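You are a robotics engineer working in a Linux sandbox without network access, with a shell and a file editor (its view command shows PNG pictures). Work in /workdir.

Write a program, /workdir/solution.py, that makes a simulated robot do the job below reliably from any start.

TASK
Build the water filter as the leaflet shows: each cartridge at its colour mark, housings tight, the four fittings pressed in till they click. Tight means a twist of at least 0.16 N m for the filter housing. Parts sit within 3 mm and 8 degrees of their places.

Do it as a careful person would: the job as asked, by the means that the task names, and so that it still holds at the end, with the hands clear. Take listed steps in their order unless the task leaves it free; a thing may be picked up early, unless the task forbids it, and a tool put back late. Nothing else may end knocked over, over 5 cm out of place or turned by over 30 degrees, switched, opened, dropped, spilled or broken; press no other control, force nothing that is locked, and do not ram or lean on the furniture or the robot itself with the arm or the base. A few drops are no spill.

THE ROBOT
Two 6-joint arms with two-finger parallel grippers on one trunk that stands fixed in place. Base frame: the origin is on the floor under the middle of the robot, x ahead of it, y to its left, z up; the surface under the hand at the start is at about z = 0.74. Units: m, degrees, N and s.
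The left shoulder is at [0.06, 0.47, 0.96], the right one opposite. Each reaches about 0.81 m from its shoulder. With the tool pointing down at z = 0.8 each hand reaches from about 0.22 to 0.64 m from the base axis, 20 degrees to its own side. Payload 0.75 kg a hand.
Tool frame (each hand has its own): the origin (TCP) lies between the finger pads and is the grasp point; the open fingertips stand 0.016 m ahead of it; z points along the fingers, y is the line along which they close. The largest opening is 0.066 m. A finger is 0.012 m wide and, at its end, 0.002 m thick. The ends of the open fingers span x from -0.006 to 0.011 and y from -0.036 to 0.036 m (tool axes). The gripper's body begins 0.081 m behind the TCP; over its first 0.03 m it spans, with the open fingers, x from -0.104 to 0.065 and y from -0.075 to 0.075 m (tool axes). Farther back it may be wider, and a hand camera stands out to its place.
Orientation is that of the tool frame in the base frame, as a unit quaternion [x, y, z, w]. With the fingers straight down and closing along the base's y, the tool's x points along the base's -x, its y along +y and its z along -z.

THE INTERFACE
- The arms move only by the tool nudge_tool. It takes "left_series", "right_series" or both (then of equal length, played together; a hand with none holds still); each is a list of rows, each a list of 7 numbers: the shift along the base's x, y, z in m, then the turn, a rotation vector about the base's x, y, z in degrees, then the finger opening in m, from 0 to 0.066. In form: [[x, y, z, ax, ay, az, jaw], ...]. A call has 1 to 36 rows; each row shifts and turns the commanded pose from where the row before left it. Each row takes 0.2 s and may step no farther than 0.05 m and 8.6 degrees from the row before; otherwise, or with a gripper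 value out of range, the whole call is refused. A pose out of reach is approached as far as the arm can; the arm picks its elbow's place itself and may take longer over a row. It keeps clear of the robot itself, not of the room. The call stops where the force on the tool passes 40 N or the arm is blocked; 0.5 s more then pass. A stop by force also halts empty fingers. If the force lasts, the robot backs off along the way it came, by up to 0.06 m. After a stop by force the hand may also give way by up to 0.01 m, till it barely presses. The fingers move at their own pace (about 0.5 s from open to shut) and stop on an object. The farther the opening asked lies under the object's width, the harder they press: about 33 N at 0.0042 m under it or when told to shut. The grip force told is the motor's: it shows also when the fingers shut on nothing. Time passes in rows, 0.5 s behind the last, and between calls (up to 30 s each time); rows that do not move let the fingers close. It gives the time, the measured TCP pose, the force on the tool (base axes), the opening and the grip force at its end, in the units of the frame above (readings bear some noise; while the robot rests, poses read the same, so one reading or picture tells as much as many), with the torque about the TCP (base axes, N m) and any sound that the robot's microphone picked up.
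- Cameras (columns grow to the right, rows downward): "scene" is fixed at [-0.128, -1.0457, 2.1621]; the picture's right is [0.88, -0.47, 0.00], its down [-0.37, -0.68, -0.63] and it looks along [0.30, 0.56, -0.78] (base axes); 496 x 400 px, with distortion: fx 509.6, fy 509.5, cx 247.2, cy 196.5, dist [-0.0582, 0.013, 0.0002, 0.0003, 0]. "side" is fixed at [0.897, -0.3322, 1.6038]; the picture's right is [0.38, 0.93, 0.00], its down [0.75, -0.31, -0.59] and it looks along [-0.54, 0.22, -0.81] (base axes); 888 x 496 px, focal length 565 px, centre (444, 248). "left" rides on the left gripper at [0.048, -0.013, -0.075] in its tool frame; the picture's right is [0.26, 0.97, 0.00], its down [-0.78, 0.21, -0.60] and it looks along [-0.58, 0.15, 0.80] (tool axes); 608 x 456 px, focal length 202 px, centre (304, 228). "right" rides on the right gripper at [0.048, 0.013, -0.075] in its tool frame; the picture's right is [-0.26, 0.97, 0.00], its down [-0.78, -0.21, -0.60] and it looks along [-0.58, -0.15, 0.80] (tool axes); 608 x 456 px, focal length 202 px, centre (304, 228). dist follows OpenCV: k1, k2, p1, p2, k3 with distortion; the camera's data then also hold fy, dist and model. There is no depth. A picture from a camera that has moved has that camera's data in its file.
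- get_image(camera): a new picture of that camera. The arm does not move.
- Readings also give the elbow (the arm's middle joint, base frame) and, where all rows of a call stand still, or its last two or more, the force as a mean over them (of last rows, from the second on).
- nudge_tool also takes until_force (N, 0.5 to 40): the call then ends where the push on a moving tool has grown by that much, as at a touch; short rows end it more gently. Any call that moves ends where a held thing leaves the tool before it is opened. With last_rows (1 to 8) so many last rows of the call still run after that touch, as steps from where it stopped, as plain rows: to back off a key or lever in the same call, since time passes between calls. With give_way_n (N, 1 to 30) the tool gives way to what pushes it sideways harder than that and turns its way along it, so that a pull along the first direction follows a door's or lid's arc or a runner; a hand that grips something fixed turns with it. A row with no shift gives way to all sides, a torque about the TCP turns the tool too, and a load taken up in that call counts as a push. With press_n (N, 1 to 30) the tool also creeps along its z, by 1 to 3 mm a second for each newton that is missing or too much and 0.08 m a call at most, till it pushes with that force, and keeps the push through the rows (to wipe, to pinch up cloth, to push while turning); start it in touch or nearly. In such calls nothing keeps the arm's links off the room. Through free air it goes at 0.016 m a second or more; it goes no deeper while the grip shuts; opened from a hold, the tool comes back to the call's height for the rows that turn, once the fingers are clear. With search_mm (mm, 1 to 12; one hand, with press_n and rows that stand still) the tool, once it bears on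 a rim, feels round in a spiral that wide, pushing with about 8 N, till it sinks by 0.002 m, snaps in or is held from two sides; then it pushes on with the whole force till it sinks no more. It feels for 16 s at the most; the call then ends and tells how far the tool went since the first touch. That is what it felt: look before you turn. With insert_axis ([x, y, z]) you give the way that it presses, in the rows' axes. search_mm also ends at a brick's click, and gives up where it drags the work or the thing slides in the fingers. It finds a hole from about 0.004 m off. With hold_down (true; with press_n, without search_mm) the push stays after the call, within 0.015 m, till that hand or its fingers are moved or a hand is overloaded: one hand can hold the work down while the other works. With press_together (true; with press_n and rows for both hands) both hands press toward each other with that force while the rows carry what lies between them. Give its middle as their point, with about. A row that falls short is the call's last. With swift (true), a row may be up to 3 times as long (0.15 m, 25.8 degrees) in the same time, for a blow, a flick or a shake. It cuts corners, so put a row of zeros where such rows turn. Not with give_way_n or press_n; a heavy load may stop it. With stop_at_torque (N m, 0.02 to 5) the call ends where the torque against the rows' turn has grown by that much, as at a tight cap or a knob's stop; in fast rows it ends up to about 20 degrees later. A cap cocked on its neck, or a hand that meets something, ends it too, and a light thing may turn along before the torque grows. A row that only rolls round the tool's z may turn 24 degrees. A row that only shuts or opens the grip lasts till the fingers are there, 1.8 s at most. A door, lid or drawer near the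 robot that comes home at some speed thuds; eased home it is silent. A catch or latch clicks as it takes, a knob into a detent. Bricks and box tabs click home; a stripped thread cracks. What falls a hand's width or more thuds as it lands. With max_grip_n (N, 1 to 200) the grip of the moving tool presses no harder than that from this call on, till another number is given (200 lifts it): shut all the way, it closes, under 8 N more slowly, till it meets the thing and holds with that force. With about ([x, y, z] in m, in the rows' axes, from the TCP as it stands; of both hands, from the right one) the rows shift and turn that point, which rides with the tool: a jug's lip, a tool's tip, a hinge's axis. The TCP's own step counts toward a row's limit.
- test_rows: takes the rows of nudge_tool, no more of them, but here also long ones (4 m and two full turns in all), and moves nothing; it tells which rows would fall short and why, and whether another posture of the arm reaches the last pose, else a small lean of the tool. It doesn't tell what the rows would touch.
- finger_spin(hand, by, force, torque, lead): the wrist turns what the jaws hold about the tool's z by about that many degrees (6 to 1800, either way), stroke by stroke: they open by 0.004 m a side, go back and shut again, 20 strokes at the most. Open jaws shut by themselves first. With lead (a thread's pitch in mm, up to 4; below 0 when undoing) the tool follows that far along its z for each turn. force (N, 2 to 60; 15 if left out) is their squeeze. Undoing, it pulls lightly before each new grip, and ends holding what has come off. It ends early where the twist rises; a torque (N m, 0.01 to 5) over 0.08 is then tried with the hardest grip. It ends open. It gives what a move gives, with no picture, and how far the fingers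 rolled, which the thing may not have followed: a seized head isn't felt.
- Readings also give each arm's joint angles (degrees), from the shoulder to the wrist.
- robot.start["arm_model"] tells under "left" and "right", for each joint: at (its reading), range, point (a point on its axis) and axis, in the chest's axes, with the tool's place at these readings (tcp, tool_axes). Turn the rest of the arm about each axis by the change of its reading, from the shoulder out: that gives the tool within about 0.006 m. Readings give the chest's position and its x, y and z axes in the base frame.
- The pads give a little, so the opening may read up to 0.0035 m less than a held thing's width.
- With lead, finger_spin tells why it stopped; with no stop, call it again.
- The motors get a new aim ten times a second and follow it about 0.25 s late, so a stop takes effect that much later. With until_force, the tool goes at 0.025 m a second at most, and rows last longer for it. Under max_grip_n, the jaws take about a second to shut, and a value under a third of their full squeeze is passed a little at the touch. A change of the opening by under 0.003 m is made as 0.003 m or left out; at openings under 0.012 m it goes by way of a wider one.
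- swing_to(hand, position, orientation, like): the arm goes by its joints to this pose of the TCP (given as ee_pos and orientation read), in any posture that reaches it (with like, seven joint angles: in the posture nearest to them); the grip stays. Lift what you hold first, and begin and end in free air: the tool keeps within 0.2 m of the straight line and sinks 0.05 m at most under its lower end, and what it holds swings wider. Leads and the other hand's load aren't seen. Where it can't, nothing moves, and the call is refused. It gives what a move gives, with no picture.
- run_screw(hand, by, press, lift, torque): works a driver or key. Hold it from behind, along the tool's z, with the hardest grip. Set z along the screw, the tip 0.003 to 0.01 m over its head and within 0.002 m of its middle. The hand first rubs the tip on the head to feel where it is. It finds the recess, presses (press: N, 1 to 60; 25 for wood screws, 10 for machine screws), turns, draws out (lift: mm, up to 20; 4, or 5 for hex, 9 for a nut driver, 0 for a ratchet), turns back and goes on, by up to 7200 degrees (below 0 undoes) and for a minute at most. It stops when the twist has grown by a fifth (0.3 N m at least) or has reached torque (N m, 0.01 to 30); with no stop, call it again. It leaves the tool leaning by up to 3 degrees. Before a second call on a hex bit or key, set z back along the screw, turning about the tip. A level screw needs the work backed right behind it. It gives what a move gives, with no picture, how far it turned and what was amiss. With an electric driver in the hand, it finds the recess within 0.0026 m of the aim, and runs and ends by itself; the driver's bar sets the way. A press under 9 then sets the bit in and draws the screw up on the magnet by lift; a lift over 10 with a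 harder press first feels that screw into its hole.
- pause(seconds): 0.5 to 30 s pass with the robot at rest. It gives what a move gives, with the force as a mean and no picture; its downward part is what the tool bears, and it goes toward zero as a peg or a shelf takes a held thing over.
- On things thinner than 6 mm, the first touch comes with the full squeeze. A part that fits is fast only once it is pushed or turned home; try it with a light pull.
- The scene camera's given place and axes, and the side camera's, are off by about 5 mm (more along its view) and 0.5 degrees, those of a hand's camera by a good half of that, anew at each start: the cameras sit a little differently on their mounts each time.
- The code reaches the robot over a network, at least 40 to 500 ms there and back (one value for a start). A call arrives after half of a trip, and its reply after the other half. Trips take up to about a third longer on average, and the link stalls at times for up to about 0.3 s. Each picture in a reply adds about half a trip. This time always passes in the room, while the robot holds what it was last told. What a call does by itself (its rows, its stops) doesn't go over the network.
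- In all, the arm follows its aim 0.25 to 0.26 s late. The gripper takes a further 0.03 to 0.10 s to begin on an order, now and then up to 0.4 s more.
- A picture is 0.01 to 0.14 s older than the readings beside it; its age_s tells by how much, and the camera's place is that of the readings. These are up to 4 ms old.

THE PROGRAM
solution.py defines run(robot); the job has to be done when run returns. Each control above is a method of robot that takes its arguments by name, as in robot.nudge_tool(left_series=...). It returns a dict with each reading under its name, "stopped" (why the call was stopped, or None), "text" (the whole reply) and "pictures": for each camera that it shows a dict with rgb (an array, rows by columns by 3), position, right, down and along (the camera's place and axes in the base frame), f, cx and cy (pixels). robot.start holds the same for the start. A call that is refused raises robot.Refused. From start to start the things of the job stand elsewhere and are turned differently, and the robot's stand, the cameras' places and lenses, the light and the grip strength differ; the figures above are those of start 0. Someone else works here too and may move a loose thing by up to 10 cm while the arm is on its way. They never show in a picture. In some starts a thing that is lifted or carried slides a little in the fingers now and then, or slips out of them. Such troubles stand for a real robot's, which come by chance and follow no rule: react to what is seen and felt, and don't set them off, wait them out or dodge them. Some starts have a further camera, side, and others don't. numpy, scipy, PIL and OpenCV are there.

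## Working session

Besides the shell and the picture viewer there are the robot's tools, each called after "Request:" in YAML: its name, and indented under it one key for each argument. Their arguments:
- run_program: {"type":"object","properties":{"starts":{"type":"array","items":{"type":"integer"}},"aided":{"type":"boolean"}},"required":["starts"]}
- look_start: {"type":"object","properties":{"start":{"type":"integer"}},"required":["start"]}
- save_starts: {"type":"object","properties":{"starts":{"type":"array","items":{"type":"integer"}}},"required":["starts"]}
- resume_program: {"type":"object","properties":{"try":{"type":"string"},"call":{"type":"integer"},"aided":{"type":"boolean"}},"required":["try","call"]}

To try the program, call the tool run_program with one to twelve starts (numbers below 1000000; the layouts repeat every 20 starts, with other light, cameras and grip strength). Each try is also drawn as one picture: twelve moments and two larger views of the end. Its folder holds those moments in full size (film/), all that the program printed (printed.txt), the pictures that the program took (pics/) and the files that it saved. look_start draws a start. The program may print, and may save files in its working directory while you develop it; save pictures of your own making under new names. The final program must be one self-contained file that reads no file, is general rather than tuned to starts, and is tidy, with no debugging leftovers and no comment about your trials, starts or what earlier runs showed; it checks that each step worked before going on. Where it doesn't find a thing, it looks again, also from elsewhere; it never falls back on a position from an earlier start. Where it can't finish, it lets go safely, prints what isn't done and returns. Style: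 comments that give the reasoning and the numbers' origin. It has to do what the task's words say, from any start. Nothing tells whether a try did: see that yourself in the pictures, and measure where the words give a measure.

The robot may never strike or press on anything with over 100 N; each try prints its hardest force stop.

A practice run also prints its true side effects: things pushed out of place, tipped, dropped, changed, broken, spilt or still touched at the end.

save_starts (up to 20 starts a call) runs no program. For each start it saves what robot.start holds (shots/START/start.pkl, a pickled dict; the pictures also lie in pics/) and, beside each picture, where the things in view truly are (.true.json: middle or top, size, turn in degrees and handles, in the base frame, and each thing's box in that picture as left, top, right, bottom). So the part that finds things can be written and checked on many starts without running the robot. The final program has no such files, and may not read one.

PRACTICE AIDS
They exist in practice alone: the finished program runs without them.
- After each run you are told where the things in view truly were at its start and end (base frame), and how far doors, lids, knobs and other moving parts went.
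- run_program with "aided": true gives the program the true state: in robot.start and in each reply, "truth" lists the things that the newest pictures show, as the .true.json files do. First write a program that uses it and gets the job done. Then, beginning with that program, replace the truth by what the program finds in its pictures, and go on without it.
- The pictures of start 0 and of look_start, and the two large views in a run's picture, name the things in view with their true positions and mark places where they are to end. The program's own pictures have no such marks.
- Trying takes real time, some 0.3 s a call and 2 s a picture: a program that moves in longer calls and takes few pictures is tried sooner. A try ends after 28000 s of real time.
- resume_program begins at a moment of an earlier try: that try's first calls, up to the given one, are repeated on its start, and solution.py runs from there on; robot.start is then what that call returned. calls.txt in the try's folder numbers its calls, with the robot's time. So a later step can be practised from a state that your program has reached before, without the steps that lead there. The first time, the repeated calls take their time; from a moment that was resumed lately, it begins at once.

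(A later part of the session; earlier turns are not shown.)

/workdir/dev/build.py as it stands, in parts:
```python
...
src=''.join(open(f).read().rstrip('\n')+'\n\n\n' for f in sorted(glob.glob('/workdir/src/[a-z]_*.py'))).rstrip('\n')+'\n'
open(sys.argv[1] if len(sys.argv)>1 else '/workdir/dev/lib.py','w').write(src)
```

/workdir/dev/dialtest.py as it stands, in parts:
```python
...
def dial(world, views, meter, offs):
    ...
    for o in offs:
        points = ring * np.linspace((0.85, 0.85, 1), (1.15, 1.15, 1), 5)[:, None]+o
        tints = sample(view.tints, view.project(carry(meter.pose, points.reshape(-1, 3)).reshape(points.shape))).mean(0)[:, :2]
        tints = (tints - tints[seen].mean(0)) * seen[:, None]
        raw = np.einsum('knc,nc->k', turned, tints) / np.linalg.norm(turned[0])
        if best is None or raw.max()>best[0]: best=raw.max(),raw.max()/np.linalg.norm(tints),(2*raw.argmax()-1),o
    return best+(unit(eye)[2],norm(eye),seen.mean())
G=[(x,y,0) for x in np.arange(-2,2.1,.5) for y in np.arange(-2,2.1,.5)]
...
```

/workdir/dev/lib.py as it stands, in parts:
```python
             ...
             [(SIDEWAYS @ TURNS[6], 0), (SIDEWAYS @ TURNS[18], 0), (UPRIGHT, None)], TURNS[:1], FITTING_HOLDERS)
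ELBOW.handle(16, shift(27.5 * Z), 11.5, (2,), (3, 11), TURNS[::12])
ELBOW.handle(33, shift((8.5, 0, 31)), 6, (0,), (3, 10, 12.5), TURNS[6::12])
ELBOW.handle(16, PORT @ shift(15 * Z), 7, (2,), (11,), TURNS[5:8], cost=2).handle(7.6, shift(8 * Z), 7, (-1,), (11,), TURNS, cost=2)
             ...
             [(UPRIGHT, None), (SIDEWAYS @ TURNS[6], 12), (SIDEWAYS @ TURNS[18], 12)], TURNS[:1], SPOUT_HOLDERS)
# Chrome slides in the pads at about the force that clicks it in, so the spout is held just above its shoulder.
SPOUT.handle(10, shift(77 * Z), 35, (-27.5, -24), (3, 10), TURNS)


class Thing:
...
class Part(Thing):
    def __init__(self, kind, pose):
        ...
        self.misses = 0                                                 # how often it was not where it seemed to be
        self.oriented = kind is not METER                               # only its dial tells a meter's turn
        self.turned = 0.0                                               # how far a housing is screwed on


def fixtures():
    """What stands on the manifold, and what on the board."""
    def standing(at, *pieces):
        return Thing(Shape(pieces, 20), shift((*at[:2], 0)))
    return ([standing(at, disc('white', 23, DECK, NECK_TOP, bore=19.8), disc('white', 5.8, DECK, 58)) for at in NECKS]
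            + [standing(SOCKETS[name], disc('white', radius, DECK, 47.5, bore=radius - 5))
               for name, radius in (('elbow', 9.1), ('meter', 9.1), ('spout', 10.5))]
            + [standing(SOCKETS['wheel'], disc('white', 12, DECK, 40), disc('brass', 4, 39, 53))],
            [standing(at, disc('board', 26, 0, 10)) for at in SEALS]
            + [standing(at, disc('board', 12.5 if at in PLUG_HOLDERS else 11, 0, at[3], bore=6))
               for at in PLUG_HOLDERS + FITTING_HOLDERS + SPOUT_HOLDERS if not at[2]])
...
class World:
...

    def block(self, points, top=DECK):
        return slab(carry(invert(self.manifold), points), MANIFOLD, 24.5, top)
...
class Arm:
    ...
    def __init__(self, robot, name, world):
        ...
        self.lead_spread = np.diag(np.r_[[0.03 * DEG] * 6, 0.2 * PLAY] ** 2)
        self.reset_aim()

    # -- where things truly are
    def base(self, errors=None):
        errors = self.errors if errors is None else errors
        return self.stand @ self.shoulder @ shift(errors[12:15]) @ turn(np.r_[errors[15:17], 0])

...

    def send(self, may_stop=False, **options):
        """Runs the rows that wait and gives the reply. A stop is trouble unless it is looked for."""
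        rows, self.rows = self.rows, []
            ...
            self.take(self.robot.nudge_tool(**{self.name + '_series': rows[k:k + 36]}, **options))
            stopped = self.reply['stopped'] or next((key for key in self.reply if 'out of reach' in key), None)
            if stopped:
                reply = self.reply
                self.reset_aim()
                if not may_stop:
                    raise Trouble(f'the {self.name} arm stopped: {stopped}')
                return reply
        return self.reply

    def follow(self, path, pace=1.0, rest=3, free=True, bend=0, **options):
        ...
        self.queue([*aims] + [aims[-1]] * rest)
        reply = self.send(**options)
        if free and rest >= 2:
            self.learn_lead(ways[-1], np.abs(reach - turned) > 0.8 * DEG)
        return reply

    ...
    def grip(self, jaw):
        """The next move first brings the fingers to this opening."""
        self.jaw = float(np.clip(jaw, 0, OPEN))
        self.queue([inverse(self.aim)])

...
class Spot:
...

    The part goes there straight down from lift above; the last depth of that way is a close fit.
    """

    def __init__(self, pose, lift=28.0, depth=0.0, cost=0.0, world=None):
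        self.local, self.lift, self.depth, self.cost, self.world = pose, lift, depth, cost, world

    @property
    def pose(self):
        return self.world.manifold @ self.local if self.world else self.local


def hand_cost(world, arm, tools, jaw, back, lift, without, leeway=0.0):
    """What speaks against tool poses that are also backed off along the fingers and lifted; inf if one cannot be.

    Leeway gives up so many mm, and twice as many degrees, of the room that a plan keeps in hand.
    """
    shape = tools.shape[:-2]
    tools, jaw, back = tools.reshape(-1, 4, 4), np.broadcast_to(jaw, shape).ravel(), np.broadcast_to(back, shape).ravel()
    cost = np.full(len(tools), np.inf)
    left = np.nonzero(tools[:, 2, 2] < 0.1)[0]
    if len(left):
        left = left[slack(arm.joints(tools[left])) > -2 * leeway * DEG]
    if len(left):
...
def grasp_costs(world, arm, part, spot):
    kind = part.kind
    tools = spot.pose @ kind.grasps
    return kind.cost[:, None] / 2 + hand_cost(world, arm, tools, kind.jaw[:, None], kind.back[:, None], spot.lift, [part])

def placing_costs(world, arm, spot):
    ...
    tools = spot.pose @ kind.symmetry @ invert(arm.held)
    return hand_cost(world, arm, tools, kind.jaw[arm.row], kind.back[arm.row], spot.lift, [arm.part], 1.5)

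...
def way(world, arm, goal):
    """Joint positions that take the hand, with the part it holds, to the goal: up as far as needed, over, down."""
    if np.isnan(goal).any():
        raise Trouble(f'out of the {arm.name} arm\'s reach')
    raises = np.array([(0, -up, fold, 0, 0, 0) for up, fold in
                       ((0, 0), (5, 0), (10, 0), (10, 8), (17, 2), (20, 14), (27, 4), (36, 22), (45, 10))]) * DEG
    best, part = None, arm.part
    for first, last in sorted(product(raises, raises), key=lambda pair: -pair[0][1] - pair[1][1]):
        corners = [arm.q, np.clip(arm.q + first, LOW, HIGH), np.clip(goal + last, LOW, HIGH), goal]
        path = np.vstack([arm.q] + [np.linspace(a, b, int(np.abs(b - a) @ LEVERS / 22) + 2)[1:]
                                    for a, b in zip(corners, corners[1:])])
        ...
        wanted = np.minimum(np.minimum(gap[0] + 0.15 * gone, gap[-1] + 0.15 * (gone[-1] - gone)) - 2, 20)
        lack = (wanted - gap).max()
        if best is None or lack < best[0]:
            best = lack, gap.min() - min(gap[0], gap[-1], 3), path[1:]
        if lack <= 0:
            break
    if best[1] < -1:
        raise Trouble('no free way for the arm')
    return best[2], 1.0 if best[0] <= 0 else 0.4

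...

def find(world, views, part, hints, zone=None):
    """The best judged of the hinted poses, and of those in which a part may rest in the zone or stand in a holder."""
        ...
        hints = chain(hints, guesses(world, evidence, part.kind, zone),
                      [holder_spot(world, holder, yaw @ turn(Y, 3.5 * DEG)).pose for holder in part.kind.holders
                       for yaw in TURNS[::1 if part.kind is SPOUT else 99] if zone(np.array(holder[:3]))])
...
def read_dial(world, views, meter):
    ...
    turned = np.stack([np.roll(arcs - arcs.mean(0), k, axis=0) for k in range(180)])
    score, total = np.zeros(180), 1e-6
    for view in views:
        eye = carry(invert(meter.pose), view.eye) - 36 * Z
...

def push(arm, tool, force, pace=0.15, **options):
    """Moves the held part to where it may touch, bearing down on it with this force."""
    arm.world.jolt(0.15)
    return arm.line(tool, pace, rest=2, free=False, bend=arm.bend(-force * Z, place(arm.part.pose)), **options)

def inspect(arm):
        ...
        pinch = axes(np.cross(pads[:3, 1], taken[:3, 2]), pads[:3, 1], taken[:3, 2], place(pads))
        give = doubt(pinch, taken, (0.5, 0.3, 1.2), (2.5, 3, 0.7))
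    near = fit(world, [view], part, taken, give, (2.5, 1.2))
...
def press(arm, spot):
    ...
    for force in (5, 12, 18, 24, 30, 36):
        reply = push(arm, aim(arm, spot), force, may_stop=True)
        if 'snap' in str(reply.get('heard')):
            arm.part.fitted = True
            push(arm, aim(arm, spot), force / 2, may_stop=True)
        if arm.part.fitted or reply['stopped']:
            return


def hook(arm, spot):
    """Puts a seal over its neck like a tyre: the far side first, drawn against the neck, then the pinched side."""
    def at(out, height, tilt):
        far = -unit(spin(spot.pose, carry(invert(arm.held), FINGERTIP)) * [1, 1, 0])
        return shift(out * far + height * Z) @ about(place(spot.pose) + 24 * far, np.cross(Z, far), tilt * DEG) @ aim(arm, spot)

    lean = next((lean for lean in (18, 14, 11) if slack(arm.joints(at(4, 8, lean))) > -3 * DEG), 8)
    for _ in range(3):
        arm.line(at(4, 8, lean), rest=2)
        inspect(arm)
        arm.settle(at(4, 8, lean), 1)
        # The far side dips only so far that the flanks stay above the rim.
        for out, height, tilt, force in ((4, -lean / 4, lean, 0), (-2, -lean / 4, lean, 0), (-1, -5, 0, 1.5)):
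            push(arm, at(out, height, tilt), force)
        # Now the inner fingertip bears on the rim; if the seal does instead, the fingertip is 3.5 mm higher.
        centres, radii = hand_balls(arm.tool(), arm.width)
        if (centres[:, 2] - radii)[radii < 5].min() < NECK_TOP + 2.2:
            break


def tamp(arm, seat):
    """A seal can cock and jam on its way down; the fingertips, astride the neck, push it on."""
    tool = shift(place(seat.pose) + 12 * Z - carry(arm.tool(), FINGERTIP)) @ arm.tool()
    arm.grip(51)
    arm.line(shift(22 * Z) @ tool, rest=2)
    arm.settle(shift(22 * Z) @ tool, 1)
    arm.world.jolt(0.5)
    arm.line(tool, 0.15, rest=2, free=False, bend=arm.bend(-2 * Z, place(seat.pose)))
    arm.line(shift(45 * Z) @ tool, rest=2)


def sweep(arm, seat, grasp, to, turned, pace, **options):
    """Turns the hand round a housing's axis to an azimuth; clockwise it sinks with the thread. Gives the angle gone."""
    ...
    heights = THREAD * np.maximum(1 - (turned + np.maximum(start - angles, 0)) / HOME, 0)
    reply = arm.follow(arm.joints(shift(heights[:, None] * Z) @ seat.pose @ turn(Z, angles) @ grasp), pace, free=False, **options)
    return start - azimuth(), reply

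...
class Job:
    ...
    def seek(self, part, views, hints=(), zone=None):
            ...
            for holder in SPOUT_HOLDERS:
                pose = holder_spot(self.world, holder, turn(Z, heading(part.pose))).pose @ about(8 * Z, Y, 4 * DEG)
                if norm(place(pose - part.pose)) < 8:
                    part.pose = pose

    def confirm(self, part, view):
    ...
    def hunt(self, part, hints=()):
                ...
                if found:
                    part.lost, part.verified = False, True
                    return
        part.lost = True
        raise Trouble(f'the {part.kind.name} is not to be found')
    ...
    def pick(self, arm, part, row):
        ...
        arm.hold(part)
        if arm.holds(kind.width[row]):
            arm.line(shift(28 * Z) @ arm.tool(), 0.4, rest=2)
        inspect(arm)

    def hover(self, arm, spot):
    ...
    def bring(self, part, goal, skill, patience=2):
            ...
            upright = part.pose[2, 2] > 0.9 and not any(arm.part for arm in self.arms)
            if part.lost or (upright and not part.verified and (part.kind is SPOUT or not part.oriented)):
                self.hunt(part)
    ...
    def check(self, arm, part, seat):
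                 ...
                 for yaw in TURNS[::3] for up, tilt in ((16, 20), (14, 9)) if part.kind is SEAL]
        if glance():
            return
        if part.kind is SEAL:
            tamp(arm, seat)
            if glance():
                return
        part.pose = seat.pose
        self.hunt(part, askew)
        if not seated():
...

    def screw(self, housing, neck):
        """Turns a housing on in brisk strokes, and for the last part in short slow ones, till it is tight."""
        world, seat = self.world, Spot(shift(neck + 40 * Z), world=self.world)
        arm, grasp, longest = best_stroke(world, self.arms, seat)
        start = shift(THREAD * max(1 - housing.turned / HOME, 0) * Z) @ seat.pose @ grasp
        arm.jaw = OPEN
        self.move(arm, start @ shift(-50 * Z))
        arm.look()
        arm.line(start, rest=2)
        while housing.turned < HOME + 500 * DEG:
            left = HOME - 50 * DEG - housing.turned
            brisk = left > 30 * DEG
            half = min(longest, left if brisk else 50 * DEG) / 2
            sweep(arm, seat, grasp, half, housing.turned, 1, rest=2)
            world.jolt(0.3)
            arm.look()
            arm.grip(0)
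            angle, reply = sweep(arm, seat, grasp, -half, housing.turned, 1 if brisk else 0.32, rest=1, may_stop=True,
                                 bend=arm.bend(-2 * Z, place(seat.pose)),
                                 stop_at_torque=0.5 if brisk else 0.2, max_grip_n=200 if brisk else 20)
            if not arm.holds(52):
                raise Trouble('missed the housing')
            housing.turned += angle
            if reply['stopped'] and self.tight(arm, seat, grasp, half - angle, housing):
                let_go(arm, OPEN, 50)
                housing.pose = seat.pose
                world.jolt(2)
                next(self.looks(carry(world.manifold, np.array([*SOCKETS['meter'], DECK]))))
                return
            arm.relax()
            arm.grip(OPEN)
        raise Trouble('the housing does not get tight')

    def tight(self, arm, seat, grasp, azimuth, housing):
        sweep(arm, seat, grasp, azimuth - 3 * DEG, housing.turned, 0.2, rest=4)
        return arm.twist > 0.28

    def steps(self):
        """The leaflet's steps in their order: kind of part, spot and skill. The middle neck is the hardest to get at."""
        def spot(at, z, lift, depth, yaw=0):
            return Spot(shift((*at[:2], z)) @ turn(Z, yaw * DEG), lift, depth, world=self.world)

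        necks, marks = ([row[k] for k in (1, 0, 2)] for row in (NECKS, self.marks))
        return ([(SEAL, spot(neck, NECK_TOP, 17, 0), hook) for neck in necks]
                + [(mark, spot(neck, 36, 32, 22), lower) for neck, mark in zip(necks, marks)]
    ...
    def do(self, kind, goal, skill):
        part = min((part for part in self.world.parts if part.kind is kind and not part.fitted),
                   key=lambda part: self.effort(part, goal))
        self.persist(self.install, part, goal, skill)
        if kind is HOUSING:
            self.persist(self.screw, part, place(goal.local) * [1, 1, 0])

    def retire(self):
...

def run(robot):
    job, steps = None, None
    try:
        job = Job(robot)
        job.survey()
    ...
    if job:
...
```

```bash
cd /workdir && cp -r src bak/src_c10a && cat > /tmp/e.py <<'E'
import sys;sys.path.insert(0,'/workdir/dev')
from sub import *
sub('d_parts',
("ELBOW.handle(16, shift(27.5 * Z), 11.5, (2,), (3, 11), TURNS[::12])\nELBOW.handle(33, shift((8.5, 0, 31)), 6, (0,), (3, 10, 12.5), TURNS[6::12])",
 "# The fingertips stay 3 mm above the elbow's shoulder, or they would shut on the socket under it.\nELBOW.handle(16, shift(27.5 * Z), 11.5, (2,), (8, 11), TURNS[::12])\nELBOW.handle(33, shift((8.5, 0, 31)), 6, (0,), (6, 10, 12.5), TURNS[6::12])"),
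("# Chrome slides in the pads at about the force that clicks it in, so the spout is held just above its shoulder.\nSPOUT.handle(10, shift(77 * Z), 35, (-27.5, -24), (3, 10), TURNS)",
 "# Chrome slides in the pads at about the force that clicks it in, so the spout is held just above its shoulder.\n# The fingertips flex and squeeze a thin tube out; they are only used where the ground leaves no choice.\nSPOUT.handle(10, shift(77 * Z), 35, (-20,), (3,), TURNS).handle(10, shift(77 * Z), 35, (-20,), (10,), TURNS, cost=5)\nFITTINGS = ELBOW, METER, SPOUT, WHEEL"),
("        self.oriented = kind is not METER                               # only its dial tells a meter's turn\n        self.turned = 0.0                                               # how far a housing is screwed on\n",
 "        self.oriented = kind not in (METER, SPOUT)                      # their turn takes a look from above\n        self.turned, self.tight = 0.0, kind is not HOUSING              # how far a housing is screwed on\n"),
("    def block(self, points, top=DECK):",
 '''    def loosen(self, point):
        """After a pop: the fitting next to this point has come out of its catch."""
        fittings = [part for part in self.parts if part.fitted and part.kind in FITTINGS]
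        if fittings:
            min(fittings, key=lambda part: part.shape.distance(carry(invert(part.pose), point[None]))[0]).fitted = False

    def block(self, points, top=DECK):'''))
sub('e_arm',
("            stopped = self.reply['stopped'] or","            if self.heard('pop'):\n                self.world.loosen(place(self.tool()))\n            stopped = self.reply['stopped'] or"),
("    def send(self, may_stop=False, **options):","    def heard(self, sound):\n        return sound in str(self.reply.get('heard'))\n\n    def send(self, may_stop=False, **options):"),
('''        """Runs the rows that wait and gives the reply. A stop is trouble unless it is looked for."""''','''        """Runs the rows that wait. Gives whether they were stopped, which is trouble unless it is looked for."""'''),
('''                reply = self.reply
                self.reset_aim()
                if not may_stop:
                    raise Trouble(f'the {self.name} arm stopped: {stopped}')
                return reply
        return self.reply
''','''                self.reset_aim()
                if not may_stop:
                    raise Trouble(f'the {self.name} arm stopped: {stopped}')
                return True
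        return False
'''),
('''            if self.heard('pop'):
                self.world.loosen(place(self.tool()))
''','''            if 'snap' in str(self.reply.get('heard')) and self.part and self.part.kind in FITTINGS:
                self.part.fitted = True
            if 'pop' in str(self.reply.get('heard')):
                self.world.loosen(place(self.tool()))
'''),
("    def heard(self, sound):\n        return sound in str(self.reply.get('heard'))\n\n",""),
("        reply = self.send(**options)\n","        stopped = self.send(**options)\n"),
("np.abs(reach - turned) > 0.8 * DEG)\n        return reply","np.abs(reach - turned) > 0.8 * DEG)\n        return stopped"),
('''        """The next move first brings the fingers to this opening."""
        self.jaw = float(np.clip(jaw, 0, OPEN))
        self.queue([inverse(self.aim)])''','''        """The next move first brings the fingers to this opening; they may begin 0.4 s late."""
        self.jaw = float(np.clip(jaw, 0, OPEN))
        self.queue([inverse(self.aim)] * 3)'''))
sub('f_plan',
('''    The part goes there straight down from lift above; the last depth of that way is a close fit.
    """

    def __init__(self, pose, lift=28.0, depth=0.0, cost=0.0, world=None):
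        self.local, self.lift, self.depth, self.cost, self.world = pose, lift, depth, cost, world
''','''    The part goes there straight down from lift above; the last depth of that way is a close fit. A seal
    also has to be tipped there, by at least so many degrees.
    """

    def __init__(self, pose, lift=28.0, depth=0.0, cost=0.0, world=None, tilt=0):
        self.local, self.lift, self.depth, self.cost, self.world, self.tilt = pose, lift, depth, cost, world, tilt
'''),
('''        return self.world.manifold @ self.local if self.world else self.local

''','''        return self.world.manifold @ self.local if self.world else self.local

    def tipped(self, tools, out, height, tilt):
        """Tool poses that hold a seal here, tipped down on the side away from the fingers, shifted that way, and raised."""
        far = unit(place(self.pose - tools @ shift(FINGERTIP)) * [1, 1, 0])
        return shift(out * far + height * Z) @ about(place(self.pose), np.cross(Z, far), tilt * DEG) @ tools

    def hand_cost(self, world, arm, tools, jaw, back, part, leeway=0.0):
        cost = hand_cost(world, arm, tools, jaw, back, self.lift, [part], leeway)
        if self.tilt:
            cost += hand_cost(world, arm, self.tipped(tools, 2, 0, self.tilt), jaw, 0, self.lift, [part], leeway) / 2
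        return cost

'''),
('''    tools = spot.pose @ kind.grasps
    return kind.cost[:, None] / 2 + hand_cost(world, arm, tools, kind.jaw[:, None], kind.back[:, None], spot.lift, [part])''',
'''    return kind.cost[:, None] / 2 + spot.hand_cost(world, arm, spot.pose @ kind.grasps, kind.jaw[:, None], kind.back[:, None], part)'''),
("    return hand_cost(world, arm, tools, kind.jaw[arm.row], kind.back[arm.row], spot.lift, [arm.part], 1.5)","    return spot.hand_cost(world, arm, tools, kind.jaw[arm.row], kind.back[arm.row], arm.part, 1.5)"),
('''up as far as needed, over, down."""''','''up as far as needed, over, down.

    Where the hand is hemmed in, it first goes straight up or back.
    """'''),
('''    for first, last in sorted(product(raises, raises), key=lambda pair: -pair[0][1] - pair[1][1]):
        corners = [arm.q, np.clip(arm.q + first, LOW, HIGH), np.clip(goal + last, LOW, HIGH), goal]
''','''    starts = arm.joints(np.array([shift(50 * Z) @ arm.tool(), arm.tool() @ shift(-50 * Z)]))
    pairs = sorted(product(raises, raises), key=lambda pair: -pair[0][1] - pair[1][1])
    for start, (first, last) in product([arm.q, *starts[slack(starts) > -4 * DEG]], pairs):
        if start is not arm.q and best[0] < 8:
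            break
        corners = [arm.q, start, np.clip(start + first, LOW, HIGH), np.clip(goal + last, LOW, HIGH), goal]
'''),
('''        lack = (wanted - gap).max()
        if best is None or lack < best[0]:
            best = lack, gap.min() - min(gap[0], gap[-1], 3), path[1:]
        if lack <= 0:
            break
    if best[1] < -1:
        raise Trouble('no free way for the arm')
    return best[2], 1.0 if best[0] <= 0 else 0.4''','''        lack = (wanted - gap).max() + 100 * (gap.min() < min(gap[0], gap[-1], 3) - 1)
        if lack < best[0]:
            best = lack, path[1:]
        if lack <= 0:
            break
    if best[0] > 100:
        raise Trouble('no free way for the arm')
    return best[1], 1.0 if best[0] <= 0 else 0.4'''),
("best, part = None, arm.part","best, part = (np.inf, None), arm.part"))
sub('g_sight',
("[holder_spot(world, holder, yaw @ turn(Y, 3.5 * DEG)).pose for holder in part.kind.holders","[standing(world, holder, yaw) for holder in part.kind.holders"),
("def find(world, views, part, hints, zone=None):",'''def standing(world, holder, yaw):
    """The pose of a part whose stem is in a holder. It leans to its heavy side in the loose ones on the board."""
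    return holder_spot(world, holder, yaw).pose @ about(8 * Z, Y, (0.5 if holder[2] else 4) * DEG)


def find(world, views, part, hints, zone=None):'''),
('''    score, total = np.zeros(180), 1e-6
''','''    # The dial's place is sought along with its turn: 1 mm off would read as 5 degrees.
    offsets = np.array(list(product(*[np.arange(-3, 3.1, 0.5)] * 2, [0])))
    points = ring * np.linspace((0.85, 0.85, 1), (1.15, 1.15, 1), 5)[:, None] + offsets[:, None, None]
    score, total = np.zeros(180), 1e-6
'''),
('''            points = ring * np.linspace((0.85, 0.85, 1), (1.15, 1.15, 1), 5)[:, None]
            tints = sample(view.tints, view.project(carry(meter.pose, points.reshape(-1, 3)).reshape(points.shape))).mean(0)[:, :2]
            tints = (tints - tints[seen].mean(0)) * seen[:, None]
            weight = unit(eye)[2] * (200 / norm(eye)) ** 3
            score += weight * np.einsum('knc,nc->k', turned, tints) / np.linalg.norm(turned[0]) / np.linalg.norm(tints)
''','''            tints = sample(view.tints, view.project(carry(meter.pose, points.reshape(-1, 180, 3))))
            tints = tints.reshape(points.shape).mean(1)[..., :2]
            tints = (tints - tints[:, seen].mean(1, keepdims=True)) * seen[:, None]
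            matches = np.tensordot(tints, turned, ((1, 2), (1, 2))) / np.linalg.norm(turned[0])
            best, weight = matches.max(1).argmax(), unit(eye)[2] * (200 / norm(eye)) ** 3
            score += weight * matches[best] / np.linalg.norm(tints[best])
'''))
sub('d_parts',("    def standing(at, *pieces):","    def upright(at, *pieces):"),("    return ([standing(at,","    return ([upright(at,"),("            + [standing(SOCKETS[name]","            + [upright(SOCKETS[name]"),("            + [standing(SOCKETS['wheel']","            + [upright(SOCKETS['wheel']"),("            [standing(at, disc('board', 26","            [upright(at, disc('board', 26"),("            + [standing(at, disc('board', 12.5","            + [upright(at, disc('board', 12.5"))
sub('h_skills',
('''def push(arm, tool, force, pace=0.15, **options):
    """Moves the held part to where it may touch, bearing down on it with this force."""
    arm.world.jolt(0.15)
    return arm.line(tool, pace, rest=2, free=False, bend=arm.bend(-force * Z, place(arm.part.pose)), **options)''',
'''def push(arm, tool, force, aside=0.0, **options):
    """Moves the held part to where it may touch, bearing down on it with this force, and perhaps aside."""
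    arm.world.jolt(0.15)
    return arm.line(tool, 0.15, rest=2, free=False, bend=arm.bend(aside - force * Z, place(arm.part.pose)), **options)'''),
("give = doubt(pinch, taken, (0.5, 0.3, 1.2), (2.5, 3, 0.7))","give = doubt(pinch, taken, (2, 0.3, 0.6), (2.5, 2, 2))"),
('''        reply = push(arm, aim(arm, spot), force, may_stop=True)
        if 'snap' in str(reply.get('heard')):
            arm.part.fitted = True
            push(arm, aim(arm, spot), force / 2, may_stop=True)
        if arm.part.fitted or reply['stopped']:
''','''        if push(arm, aim(arm, spot), force, may_stop=True) or arm.part.fitted:
'''))
cut('h_skills','def hook(arm','def sweep(arm','''def hook(arm, spot):
    """Puts a seal over its neck like a tyre: the far side first, drawn against the neck, then the pinched side."""
    def at(out, height, tilt):
        return spot.tipped(aim(arm, spot), out, height, tilt)

    tilt = next((tilt for tilt in (18, 15) if slack(arm.joints(at(4, 15, tilt))) > -3 * DEG), spot.tilt)
    for deeper in range(3):
        arm.line(at(4, 15, tilt), rest=2)
        inspect(arm)
        arm.settle(at(4, 15, tilt), 1)
        push(arm, at(4, 0.135 * tilt - deeper, tilt), 0)                # two thirds of the far half are below the rim
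        pull = 1.5 * place(at(0, 0, 0) - at(1, 0, 0))
        push(arm, at(0, -1.5, tilt), 2.5, pull)                         # the rim centres the flanks
        if norm(place(arm.tool() - at(0, 0, tilt))[:2]) < 5:            # else the pull has found no hold
            push(arm, at(0, -4, 0), 2, pull)
            return
    raise Trouble('the seal does not go over the neck')


def tamp(arm, seat, force):
    """A seal can cock and jam on its way down; the fingertips, astride the neck, push it on."""
    tool = shift(place(seat.pose) + 12 * Z - carry(arm.tool(), FINGERTIP)) @ arm.tool()
    arm.grip(51)
    arm.line(shift(22 * Z) @ tool, rest=2)
    arm.settle(shift(22 * Z) @ tool, 1)
    arm.world.jolt(0.5)
    arm.line(tool, 0.15, rest=2, free=False, bend=arm.bend(-force * Z, place(seat.pose)))
    arm.line(shift(45 * Z) @ tool, rest=2)


''')
sub('h_skills',("    reply = arm.follow(arm.joints(shift(heights","    arm.follow(arm.joints(shift(heights"),("    return start - azimuth(), reply","    return start - azimuth()"))
sub('i_job',
('''                pose = holder_spot(self.world, holder, turn(Z, heading(part.pose))).pose @ about(8 * Z, Y, 4 * DEG)
                if norm(place(pose - part.pose)) < 8:
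                    part.pose = pose
''','''                pose = standing(self.world, holder, turn(Z, heading(part.pose)))
                if norm(place(pose - part.pose)) < 8:
                    pinned = doubt(pose, pose, (0.3, 0.3, 0.3), (0.7, 0.7, 10))
                    pose = fit(self.world, views, part, pose, pinned, (10, 5, 2.5, 1.2))[1]
                    part.pose = standing(self.world, holder, turn(Z, heading(pose)))
'''),
("                    part.lost, part.verified = False, True\n","                    part.lost, part.verified = False, True\n                    part.oriented |= part.kind is SPOUT\n"),
('''        if arm.holds(kind.width[row]):
            arm.line(shift(28 * Z) @ arm.tool(), 0.4, rest=2)
        inspect(arm)
''','''        lifted = shift(28 * Z) @ arm.tool()
        if arm.holds(kind.width[row]):
            arm.line(lifted, 0.4, rest=2)
            arm.settle(lifted, 9, 1)                                    # a stem can jam in its hole
        if norm(place(lifted - arm.tool())) > 14:
            let_go(arm, kind.jaw[row], kind.back[row])
            part.lost, part.misses = True, part.misses + 1
            raise Trouble(f'the {kind.name} does not come with the hand')
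        inspect(arm)
'''),
("if part.lost or (upright and not part.verified and (part.kind is SPOUT or not part.oriented)):","if part.lost or (upright and not part.verified and not part.oriented):"),
('''        if glance():
            return
        if part.kind is SEAL:
            tamp(arm, seat)
            if glance():
                return
''','''        if glance():
            return
        for force in (4, 10) * (part.kind is SEAL):
            if part.quality < 0.5 or abs(part.pose[2, 2]) > 0.96:       # else one side is still on the rim
                tamp(arm, seat, force)
                if glance():
                    return
'''),
("def spot(at, z, lift, depth, yaw=0):\n            return Spot(shift((*at[:2], z)) @ turn(Z, yaw * DEG), lift, depth, world=self.world)",
 "def spot(at, z, lift, depth, yaw=0, tilt=0):\n            return Spot(shift((*at[:2], z)) @ turn(Z, yaw * DEG), lift, depth, world=self.world, tilt=tilt)"),
("spot(neck, NECK_TOP, 17, 0)","spot(neck, NECK_TOP, 17, 0, tilt=12)"),
('''        part = min((part for part in self.world.parts if part.kind is kind and not part.fitted),
                   key=lambda part: self.effort(part, goal))
        self.persist(self.install, part, goal, skill)
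        if kind is HOUSING:
            self.persist(self.screw, part, place(goal.local) * [1, 1, 0])
''','''        loose = [part for part in self.world.parts if part.kind is kind and not part.fitted]
        if loose:
            part = min(loose, key=lambda part: self.effort(part, goal))
            self.persist(self.install, part, goal, skill)
            if kind is HOUSING:
                self.persist(self.screw, part, place(goal.local) * [1, 1, 0])
'''))
cut('i_job','    def screw(self','    def steps(self','''    def screw(self, housing, neck):
        """Turns a housing on in brisk strokes, and for the last part in short steps, till it is tight.

        The twist reads up to 0.17 N m from the wrist's friction alone, and 0.34 N m and more against the stop.
        A light grip then slips before the manifold is dragged round.
        """
        world, seat = self.world, Spot(shift(neck + 40 * Z), world=self.world)
        arm, grasp, longest = best_stroke(world, self.arms, seat)
        start = shift(THREAD * max(1 - housing.turned / HOME, 0) * Z) @ seat.pose @ grasp
        arm.jaw, short, strained = OPEN, 7 * DEG, 0
        self.move(arm, start @ shift(-50 * Z))
        arm.look()
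        arm.line(start, rest=2)
        while strained < 3:
            if housing.turned > HOME + 500 * DEG:
                raise Trouble('the housing does not get tight')
            azimuth = min(longest / 2, max(HOME - housing.turned, 25 * DEG))
            sweep(arm, seat, grasp, azimuth, housing.turned, 1, rest=2)
            world.jolt(0.3)
            arm.look()
            arm.grip(0)
            while strained < 3 and azimuth > short / 2 - longest / 2:
                left = HOME - 25 * DEG - housing.turned
                brisk = left > short
                azimuth = max(azimuth - max(left, short), -longest / 2)
                housing.turned += sweep(arm, seat, grasp, azimuth, housing.turned, 1 if brisk else 0.3, rest=1 if brisk else 2,
                                        bend=arm.bend(-2 * Z, place(seat.pose)), max_grip_n=200 if brisk else 20)
                if not arm.holds(52):
                    raise Trouble('the fingers missed the housing')
                strained = strained + 1 if arm.twist > 0.28 and not brisk else 0
            arm.relax()
            arm.grip(OPEN)
        housing.pose, housing.tight = seat.pose, True
        let_go(arm, OPEN, 50)
        world.jolt(2)
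        next(self.looks(carry(world.manifold, np.array([*SOCKETS['meter'], DECK]))))

''')
cut('i_job','def run(robot',None,'''def run(robot):
    job = None
    try:
        job = Job(robot)
        job.survey()
        steps = job.steps()
        for step in steps + steps[-len(FITTINGS):]:                     # again for a fitting that has been knocked loose
            job.do(*step)
    except (Trouble, robot.Refused) as trouble:
        print(f'Stopped: {trouble}.')
    undone = list(STOCK)
    if job:
        job.retire()
        for part in job.world.parts:
            if part.fitted and part.tight:
                undone.remove(part.kind)
    print('Not done: ' + ', '.join(kind.name for kind in undone) if undone else 'The filter is built.')
''')
E
cat dev/sub.py; python3 /tmp/e.py && python3 dev/build.py && cat dev/plantest.py
```

```text
def sub(f,*pairs):
    f=f if f.startswith('/') else '/workdir/'+f
    s=open(f).read()
    for a,b in pairs:
        assert a in s,(f,a); s=s.replace(a,b)
    open(f,'w').write(s)
def cut(f,a,b,new):
    f='/workdir/'+f; s=open(f).read(); i=s.index(a); j=s.index(b,i) if b else len(s); open(f,'w').write(s[:i]+new+s[j:])Traceback (most recent call last):
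  File "/tmp/e.py", line 3, in <module>
    sub('d_parts',
    ~~~^^^^^^^^^^^
    ("ELBOW.handle(16, shift(27.5 * Z), 11.5, (2,), (3, 11), TURNS[::12])\nELBOW.handle(33, shift((8.5, 0, 31)), 6, (0,), (3, 10, 12.5), TURNS[6::12])",
    ^^^^^^^^^^^^^^^^^^^^^^^^^^^^^^^^^^^^^^^^^^^^^^^^^^^^^^^^^^^^^^^^^^^^^^^^^^^^^^^^^^^^^^^^^^^^^^^^^^^^^^^^^^^^^^^^^^^^^^^^^^^^^^^^^^^^^^^^^^^^^^^^^^^^
    ...<11 lines>...
    
    
        def block(self, points, top=DECK):'''))
        ^^^^^^^^^^^^^^^^^^^^^^^^^^^^^^^^^^^^^^^
  File "/workdir/dev/sub.py", line 3, in sub
    s=open(f).read()
      ~~~~^^^
FileNotFoundError: [Errno 2] No such file or directory: '/workdir/d_parts'
```

```bash
cd /workdir && cat > dev/sub.py <<'E'
def path(f): return f if f.startswith('/') else '/workdir/'+(f if '.' in f else 'src/%s.py'%f)
def sub(f,*pairs):
    f=path(f); s=open(f).read()
    for a,b in pairs:
        assert a in s,(f,a); s=s.replace(a,b)
    open(f,'w').write(s)
def cut(f,a,b,new):
    f=path(f); s=open(f).read(); i=s.index(a); j=s.index(b,i) if b else len(s); open(f,'w').write(s[:i]+new+s[j:])
E
python3 /tmp/e.py && python3 dev/build.py && cat dev/plantest.py
```

```text
"""plantest.py K[:seed] ... : plans the whole job on the true layout K (with a seed: parts shifted at random)."""
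from hx import *
RUNS=['013_start%d'%k for k in range(10)]+['026_start%d'%k for k in range(10,20)]
def layout(k):
    run=RUNS[k]; P,ts=pickle.load(open(f'/workdir/runs/{run}/true.pkl','rb')); W=World(ts)
    D=pickle.load(open(f'/workdir/runs/{run}/det.pkl','rb'))
    W.parts=[Part(ALL[n],p) for n,p in P if n!='spout']+[Part(ALL[n],p) for n,p in D if n=='spout']
    f=f'/workdir/runs/{run}/leaf.pkl'
    if not os.path.exists(f):
        import dettest; pickle.dump(dettest.prep(run)[0].leaflet,open(f,'wb'))
    W.leaflet=pickle.load(open(f,'rb'))
    for p in W.parts: p.quality=1; p.oriented=True
    n,(W0,A,_)=pickle.load(open(f'/workdir/runs/{run}/ck_cal.pkl','rb'))
    job=Dry.__new__(Dry); job.world=W; job.arms=list(A.values()); job.marks=CARTRIDGES; job.out=[]
    for a in job.arms: a.world=W; a.part=None; a.q=PARK
    return job
class Dry(lib.Job):
    def bring(s,part,goal,skill,patience=2):
        for _ in range(4):
            try: cost,arm,row,spots=route(s.world,s.arms,part,goal); break
            except Blocked:
                if not patience: raise
                s.out.append('<'); s.make_room(part,goal,patience-1); s.out.append('>')
        s.out.append('%s:%s(%.0f)'%(part.kind.name[:3],arm.name[0].upper()+''.join('s' if t.world else 'h' if t.depth else ' %d'%round(tilt(t.pose)) for t in (spots[:-1] if patience==2 else spots)),cost))
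        part.pose=goal.pose
def test(k,seed=None):
    job=layout(k); W=job.world; t0=time.time(); out=job.out
    if seed: W.rng=np.random.default_rng(seed)
    for kind,goal,skill in job.steps():
        part=min((p for p in W.parts if p.kind is kind and not p.fitted),key=lambda p:job.effort(p,goal))
        try: job.bring(part,goal,skill)
        except Trouble as e: out.append('%s:FAIL(%s %s t%.0f)'%(kind.name[:3],str(e)[:7],part.middle.round().astype(int).tolist(),tilt(part.pose)))
        part.pose=goal.pose if kind is not SEAL else shift(-20.3*Z)@goal.pose; part.fitted=True
        if kind is HOUSING:
            try: a,g,angle=best_stroke(W,job.arms,Spot(shift(-9*Z)@part.pose)); out[-1]+='/%s%.0f@%.0f'%(a.name[0],angle/DEG,180-tilt(g))
            except Trouble: out[-1]+='/FAIL'
            part.pose=shift(-9*Z)@part.pose
    print(k,'%.0fs'%(time.time()-t0),' '.join(o for o in out if not re.fullmatch(r'...:.\(\d\)',o)),flush=True)
if __name__=='__main__':
    for k in sys.argv[1:]: test(*map(int,k.split(':')))
```

```bash
cd /workdir && (python3 dev/plantest.py 0 1 2 3 4 5 6 7 8 9 > /tmp/pa.txt 2>&1 &) ; python3 dev/plantest.py 10 11 12 13 14 15 16 17 18 19 > /tmp/pb.txt 2>&1; sleep 20; cat /tmp/pa.txt /tmp/pb.txt
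```

```text
0 4s plu:L(10) hou:L(2)/r135@35 hou:L(2)/l120@35 hou:R(2)/r210@0 elb:Rh(11)
1 7s plu:L 180 90(25) hou:L(1)/l210@0 hou:L(2)/l210@10 hou:R 91(15)/l135@30 elb:Rs(11)
2 6s plu:L 180 90(25) hou:L(1)/l195@5 hou:L(1)/l210@5 hou:R(6)/r105@35 elb:L 90s(21)
3 4s bla:L 0(11) plu:Lh(15) hou:R(4)/r75@40 hou:L(2)/l60@45 hou:L 0(7)/r120@35 elb:R 90h(22)
4 4s hou:L(2)/l165@15 hou:L(2)/l210@5 hou:R(3)/r105@35 elb:Rs(11)
5 4s hou:L(1)/l135@35 hou:L(2)/l210@0 hou:R(2)/r135@35 elb:Rs(11)
6 4s hou:L(2)/l135@35 hou:L(3)/l210@5 hou:R(2)/r75@40 elb:Rs(12)
7 7s plu:L 180 90(25) hou:L(1)/l210@0 hou:L(1)/l210@10 hou:R(4)/l135@25 elb:R 90 90h(29)
8 4s hou:L(2)/l120@35 hou:L(2)/l210@0 hou:R(2)/r135@35 elb:Rs(11)
9 4s plu:Lh(16) hou:L(2)/l90@40 hou:L(2)/l135@35 hou:R(4)/r30@45 elb:L 90 90s(28) met:Rh(9)
10 5s plu:R(10) hou:R(2)/r150@30 hou:L(3)/l120@30 hou:L 0(8)/r210@5 elb:R 90h(21)
11 3s plu:Lh(17) hou:L(3)/r45@45 hou:L(2)/l90@40 hou:R(3)/r90@40 elb:Rs(11)
12 5s plu:L(10) hou:L(1)/r105@35 hou:L(1)/l150@25 hou:R(3)/r210@5 elb:R 90ss(26) met:Rh(8)
13 6s plu:L 180 90(27) hou:L(1)/l135@30 hou:L(2)/l210@0 hou:R(2)/l90@35 elb:R 90 90s(27) met:Rh(10)
14 4s hou:L(2)/l90@35 hou:L(2)/l150@30 hou:R(4)/r90@40 elb:R 90s(20)
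15 7s hou:L(2)/l135@35 hou:R 0(13)/l210@0 hou:L 91(15)/l90@35 elb:R 90s(18) < spo:Rh(2) > met:Rh(9)
16 11s < hou:L 0(1) > hou:L(1)/l120@30 hou:L(2)/l210@5 hou:R(3)/r75@40 elb:Rs(11) met:R 180 180 86(29)
17 12s hou:L(1)/l105@35 hou:L(2)/l150@25 hou:R(4)/l60@40 < < spo:Rs(2) > met:Rhs(10) > elb:R 90 90h 90(51) spo:Rh(10)
18 6s ora:L 0(8) plu:Lh(17) hou:L(4)/r45@45 hou:L 91(15)/l90@40 hou:R(6)/r90@40 elb:L 90shs(33) < spo:Rs(2) > met:Rh(9)
19 5s ora:L 0(6) plu:Lh(16) hou:R(3)/r45@45 hou:L(1)/l90@40 hou:L 0(7)/r90@40 elb:R 90hs(27) met:Rh(9)
```

```bash
cd /workdir && cat > /tmp/t.py <<'E'
import sys;sys.path.insert(0,'/workdir/dev')
from hx import *
job=restore(None,'030_start35/ck_13.pkl'); W=job.world; arm=job.arms[1]
v,W1,p=shot(vfile('030_start35',146))
for a,b in zip(W.parts,W1.parts): a.pose=b.pose
R=recs('030_start35'); arm.take(R[145][2]); arm.part=None; m=[q for q in W.parts if q.kind is METER][0]; arm.hold(m); arm.row=770
spot=holder_spot(W,FITTING_HOLDERS[1],np.eye(4))
best=min((placing_costs(W,arm,holder_spot(W,FITTING_HOLDERS[1],y)).min(),k) for k,y in enumerate(TURNS))
spot=holder_spot(W,FITTING_HOLDERS[1],TURNS[best[1]]); print(best, arm.clearance(arm.tool()[None],arm.width,[m],22))
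t=time.time()
path,pace=way(W,arm,arm.joints(aim(arm,spot,spot.lift))); print(len(path),pace,time.time()-t)
print(arm.clearance(arm.tool(path),arm.width,[m],22).round(0)); print(place(arm.tool(path)).round(0)[::3].tolist())
E
python3 /tmp/t.py; cat > /tmp/t2.py <<'E'
import sys;sys.path.insert(0,'/workdir/dev')
from hx import *
for run,ns in (('030_start27',(155,194)),('030_start22',(160,165)),('030_start27',(40,45)),('030_start21',(194,197)),('030_start36',(242,247)),('030_start35',(119,125))):
    fs=[f for f in sorted(glob.glob('/workdir/runs/%s/v_*'%run)) if ns[0]<=int(f.split('/v_')[1][:4])<=ns[1]]
    if not fs: continue
    vs=[shot(f)[0] for f in fs[:-1]]; v,W,_=shot(fs[-1]); vs.append(v)
    job=lib.Job.__new__(lib.Job); job.world=W; p=[q for q in W.parts if q.kind is SPOUT][0]; p0=p.pose
    T=[o for v in vs for o in v.things if 'spout' in o['name']][0]
    for n in (2,4,16):
        if n>2*len(vs): break
        job.seek(p,vs[:n],[p0],workspace); print(run,n,'q%.2f'%p.quality,f1(T['p']-p.middle),T['yaw'],'%.1f'%(heading(p.pose)/DEG))
E
python3 /tmp/t2.py
```

```text
(np.float64(0.9245353604689387), 4) [3.05]
71 0.4 1.201462745666504
[ 7.  9.  7. 12. 12. 13.  8.  5.  7. 11. 22. 22. 22. 22. 22. 22. 22. 22. 22. 22. 22. 22. 22. 22. 22. 22. 22. 22. 22. 22. 22. 22. 22. 22. 22. 22. 22. 22. 22. 22. 22. 22. 22. 22. 22. 22. 22. 22. 22. 22. 22. 22. 22. 22.
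 22. 22. 22. 22. 22. 22. 22. 22. 22. 22. 22. 22. 22. 22. 22. 22. 22.]
[[239.0, -343.0, 66.0], [240.0, -365.0, 79.0], [243.0, -379.0, 103.0], [246.0, -378.0, 151.0], [246.0, -378.0, 198.0], [242.0, -378.0, 245.0], [233.0, -378.0, 290.0], [221.0, -379.0, 335.0], [206.0, -380.0, 378.0], [187.0, -380.0, 420.0], [164.0, -381.0, 459.0], [169.0, -372.0, 427.0], [172.0, -363.0, 395.0], [172.0, -353.0, 363.0], [170.0, -344.0, 330.0], [165.0, -336.0, 298.0], [158.0, -328.0, 266.0], [149.0, -321.0, 234.0], [137.0, -314.0, 203.0], [123.0, -309.0, 173.0], [107.0, -304.0, 143.0], [89.0, -301.0, 115.0], [69.0, -298.0, 89.0], [47.0, -297.0, 63.0]]
030_start27 2 q0.67 [-0.6 -4.3 1.3] -8.0 1.2
030_start27 4 q0.65 [-0.4 -0.3 1.3] -8.0 -6.5
030_start27 16 q0.65 [-0.4 -0.3 1.3] -8.0 -6.5
030_start22 2 q0.99 [-0.1 -1.1 0.2] -90.0 -89.8
030_start22 4 q0.99 [-0.1 -1.1 0.2] -90.0 -89.8
030_start27 2 q0.82 [-0.4 -1.1 0.2] -90.0 -89.3
030_start27 4 q0.82 [-0.4 -1.1 0.2] -90.0 -89.3
030_start36 2 q0.88 [-0.3 -1.1 0.2] -90.0 -89.5
030_start36 4 q0.88 [-0.3 -1.1 0.2] -90.0 -89.5
030_start35 2 q1.04 [-0.4 -1.1 0.2] -90.0 -89.3
030_start35 4 q1.04 [-0.4 -1.1 0.2] -90.0 -89.3
```

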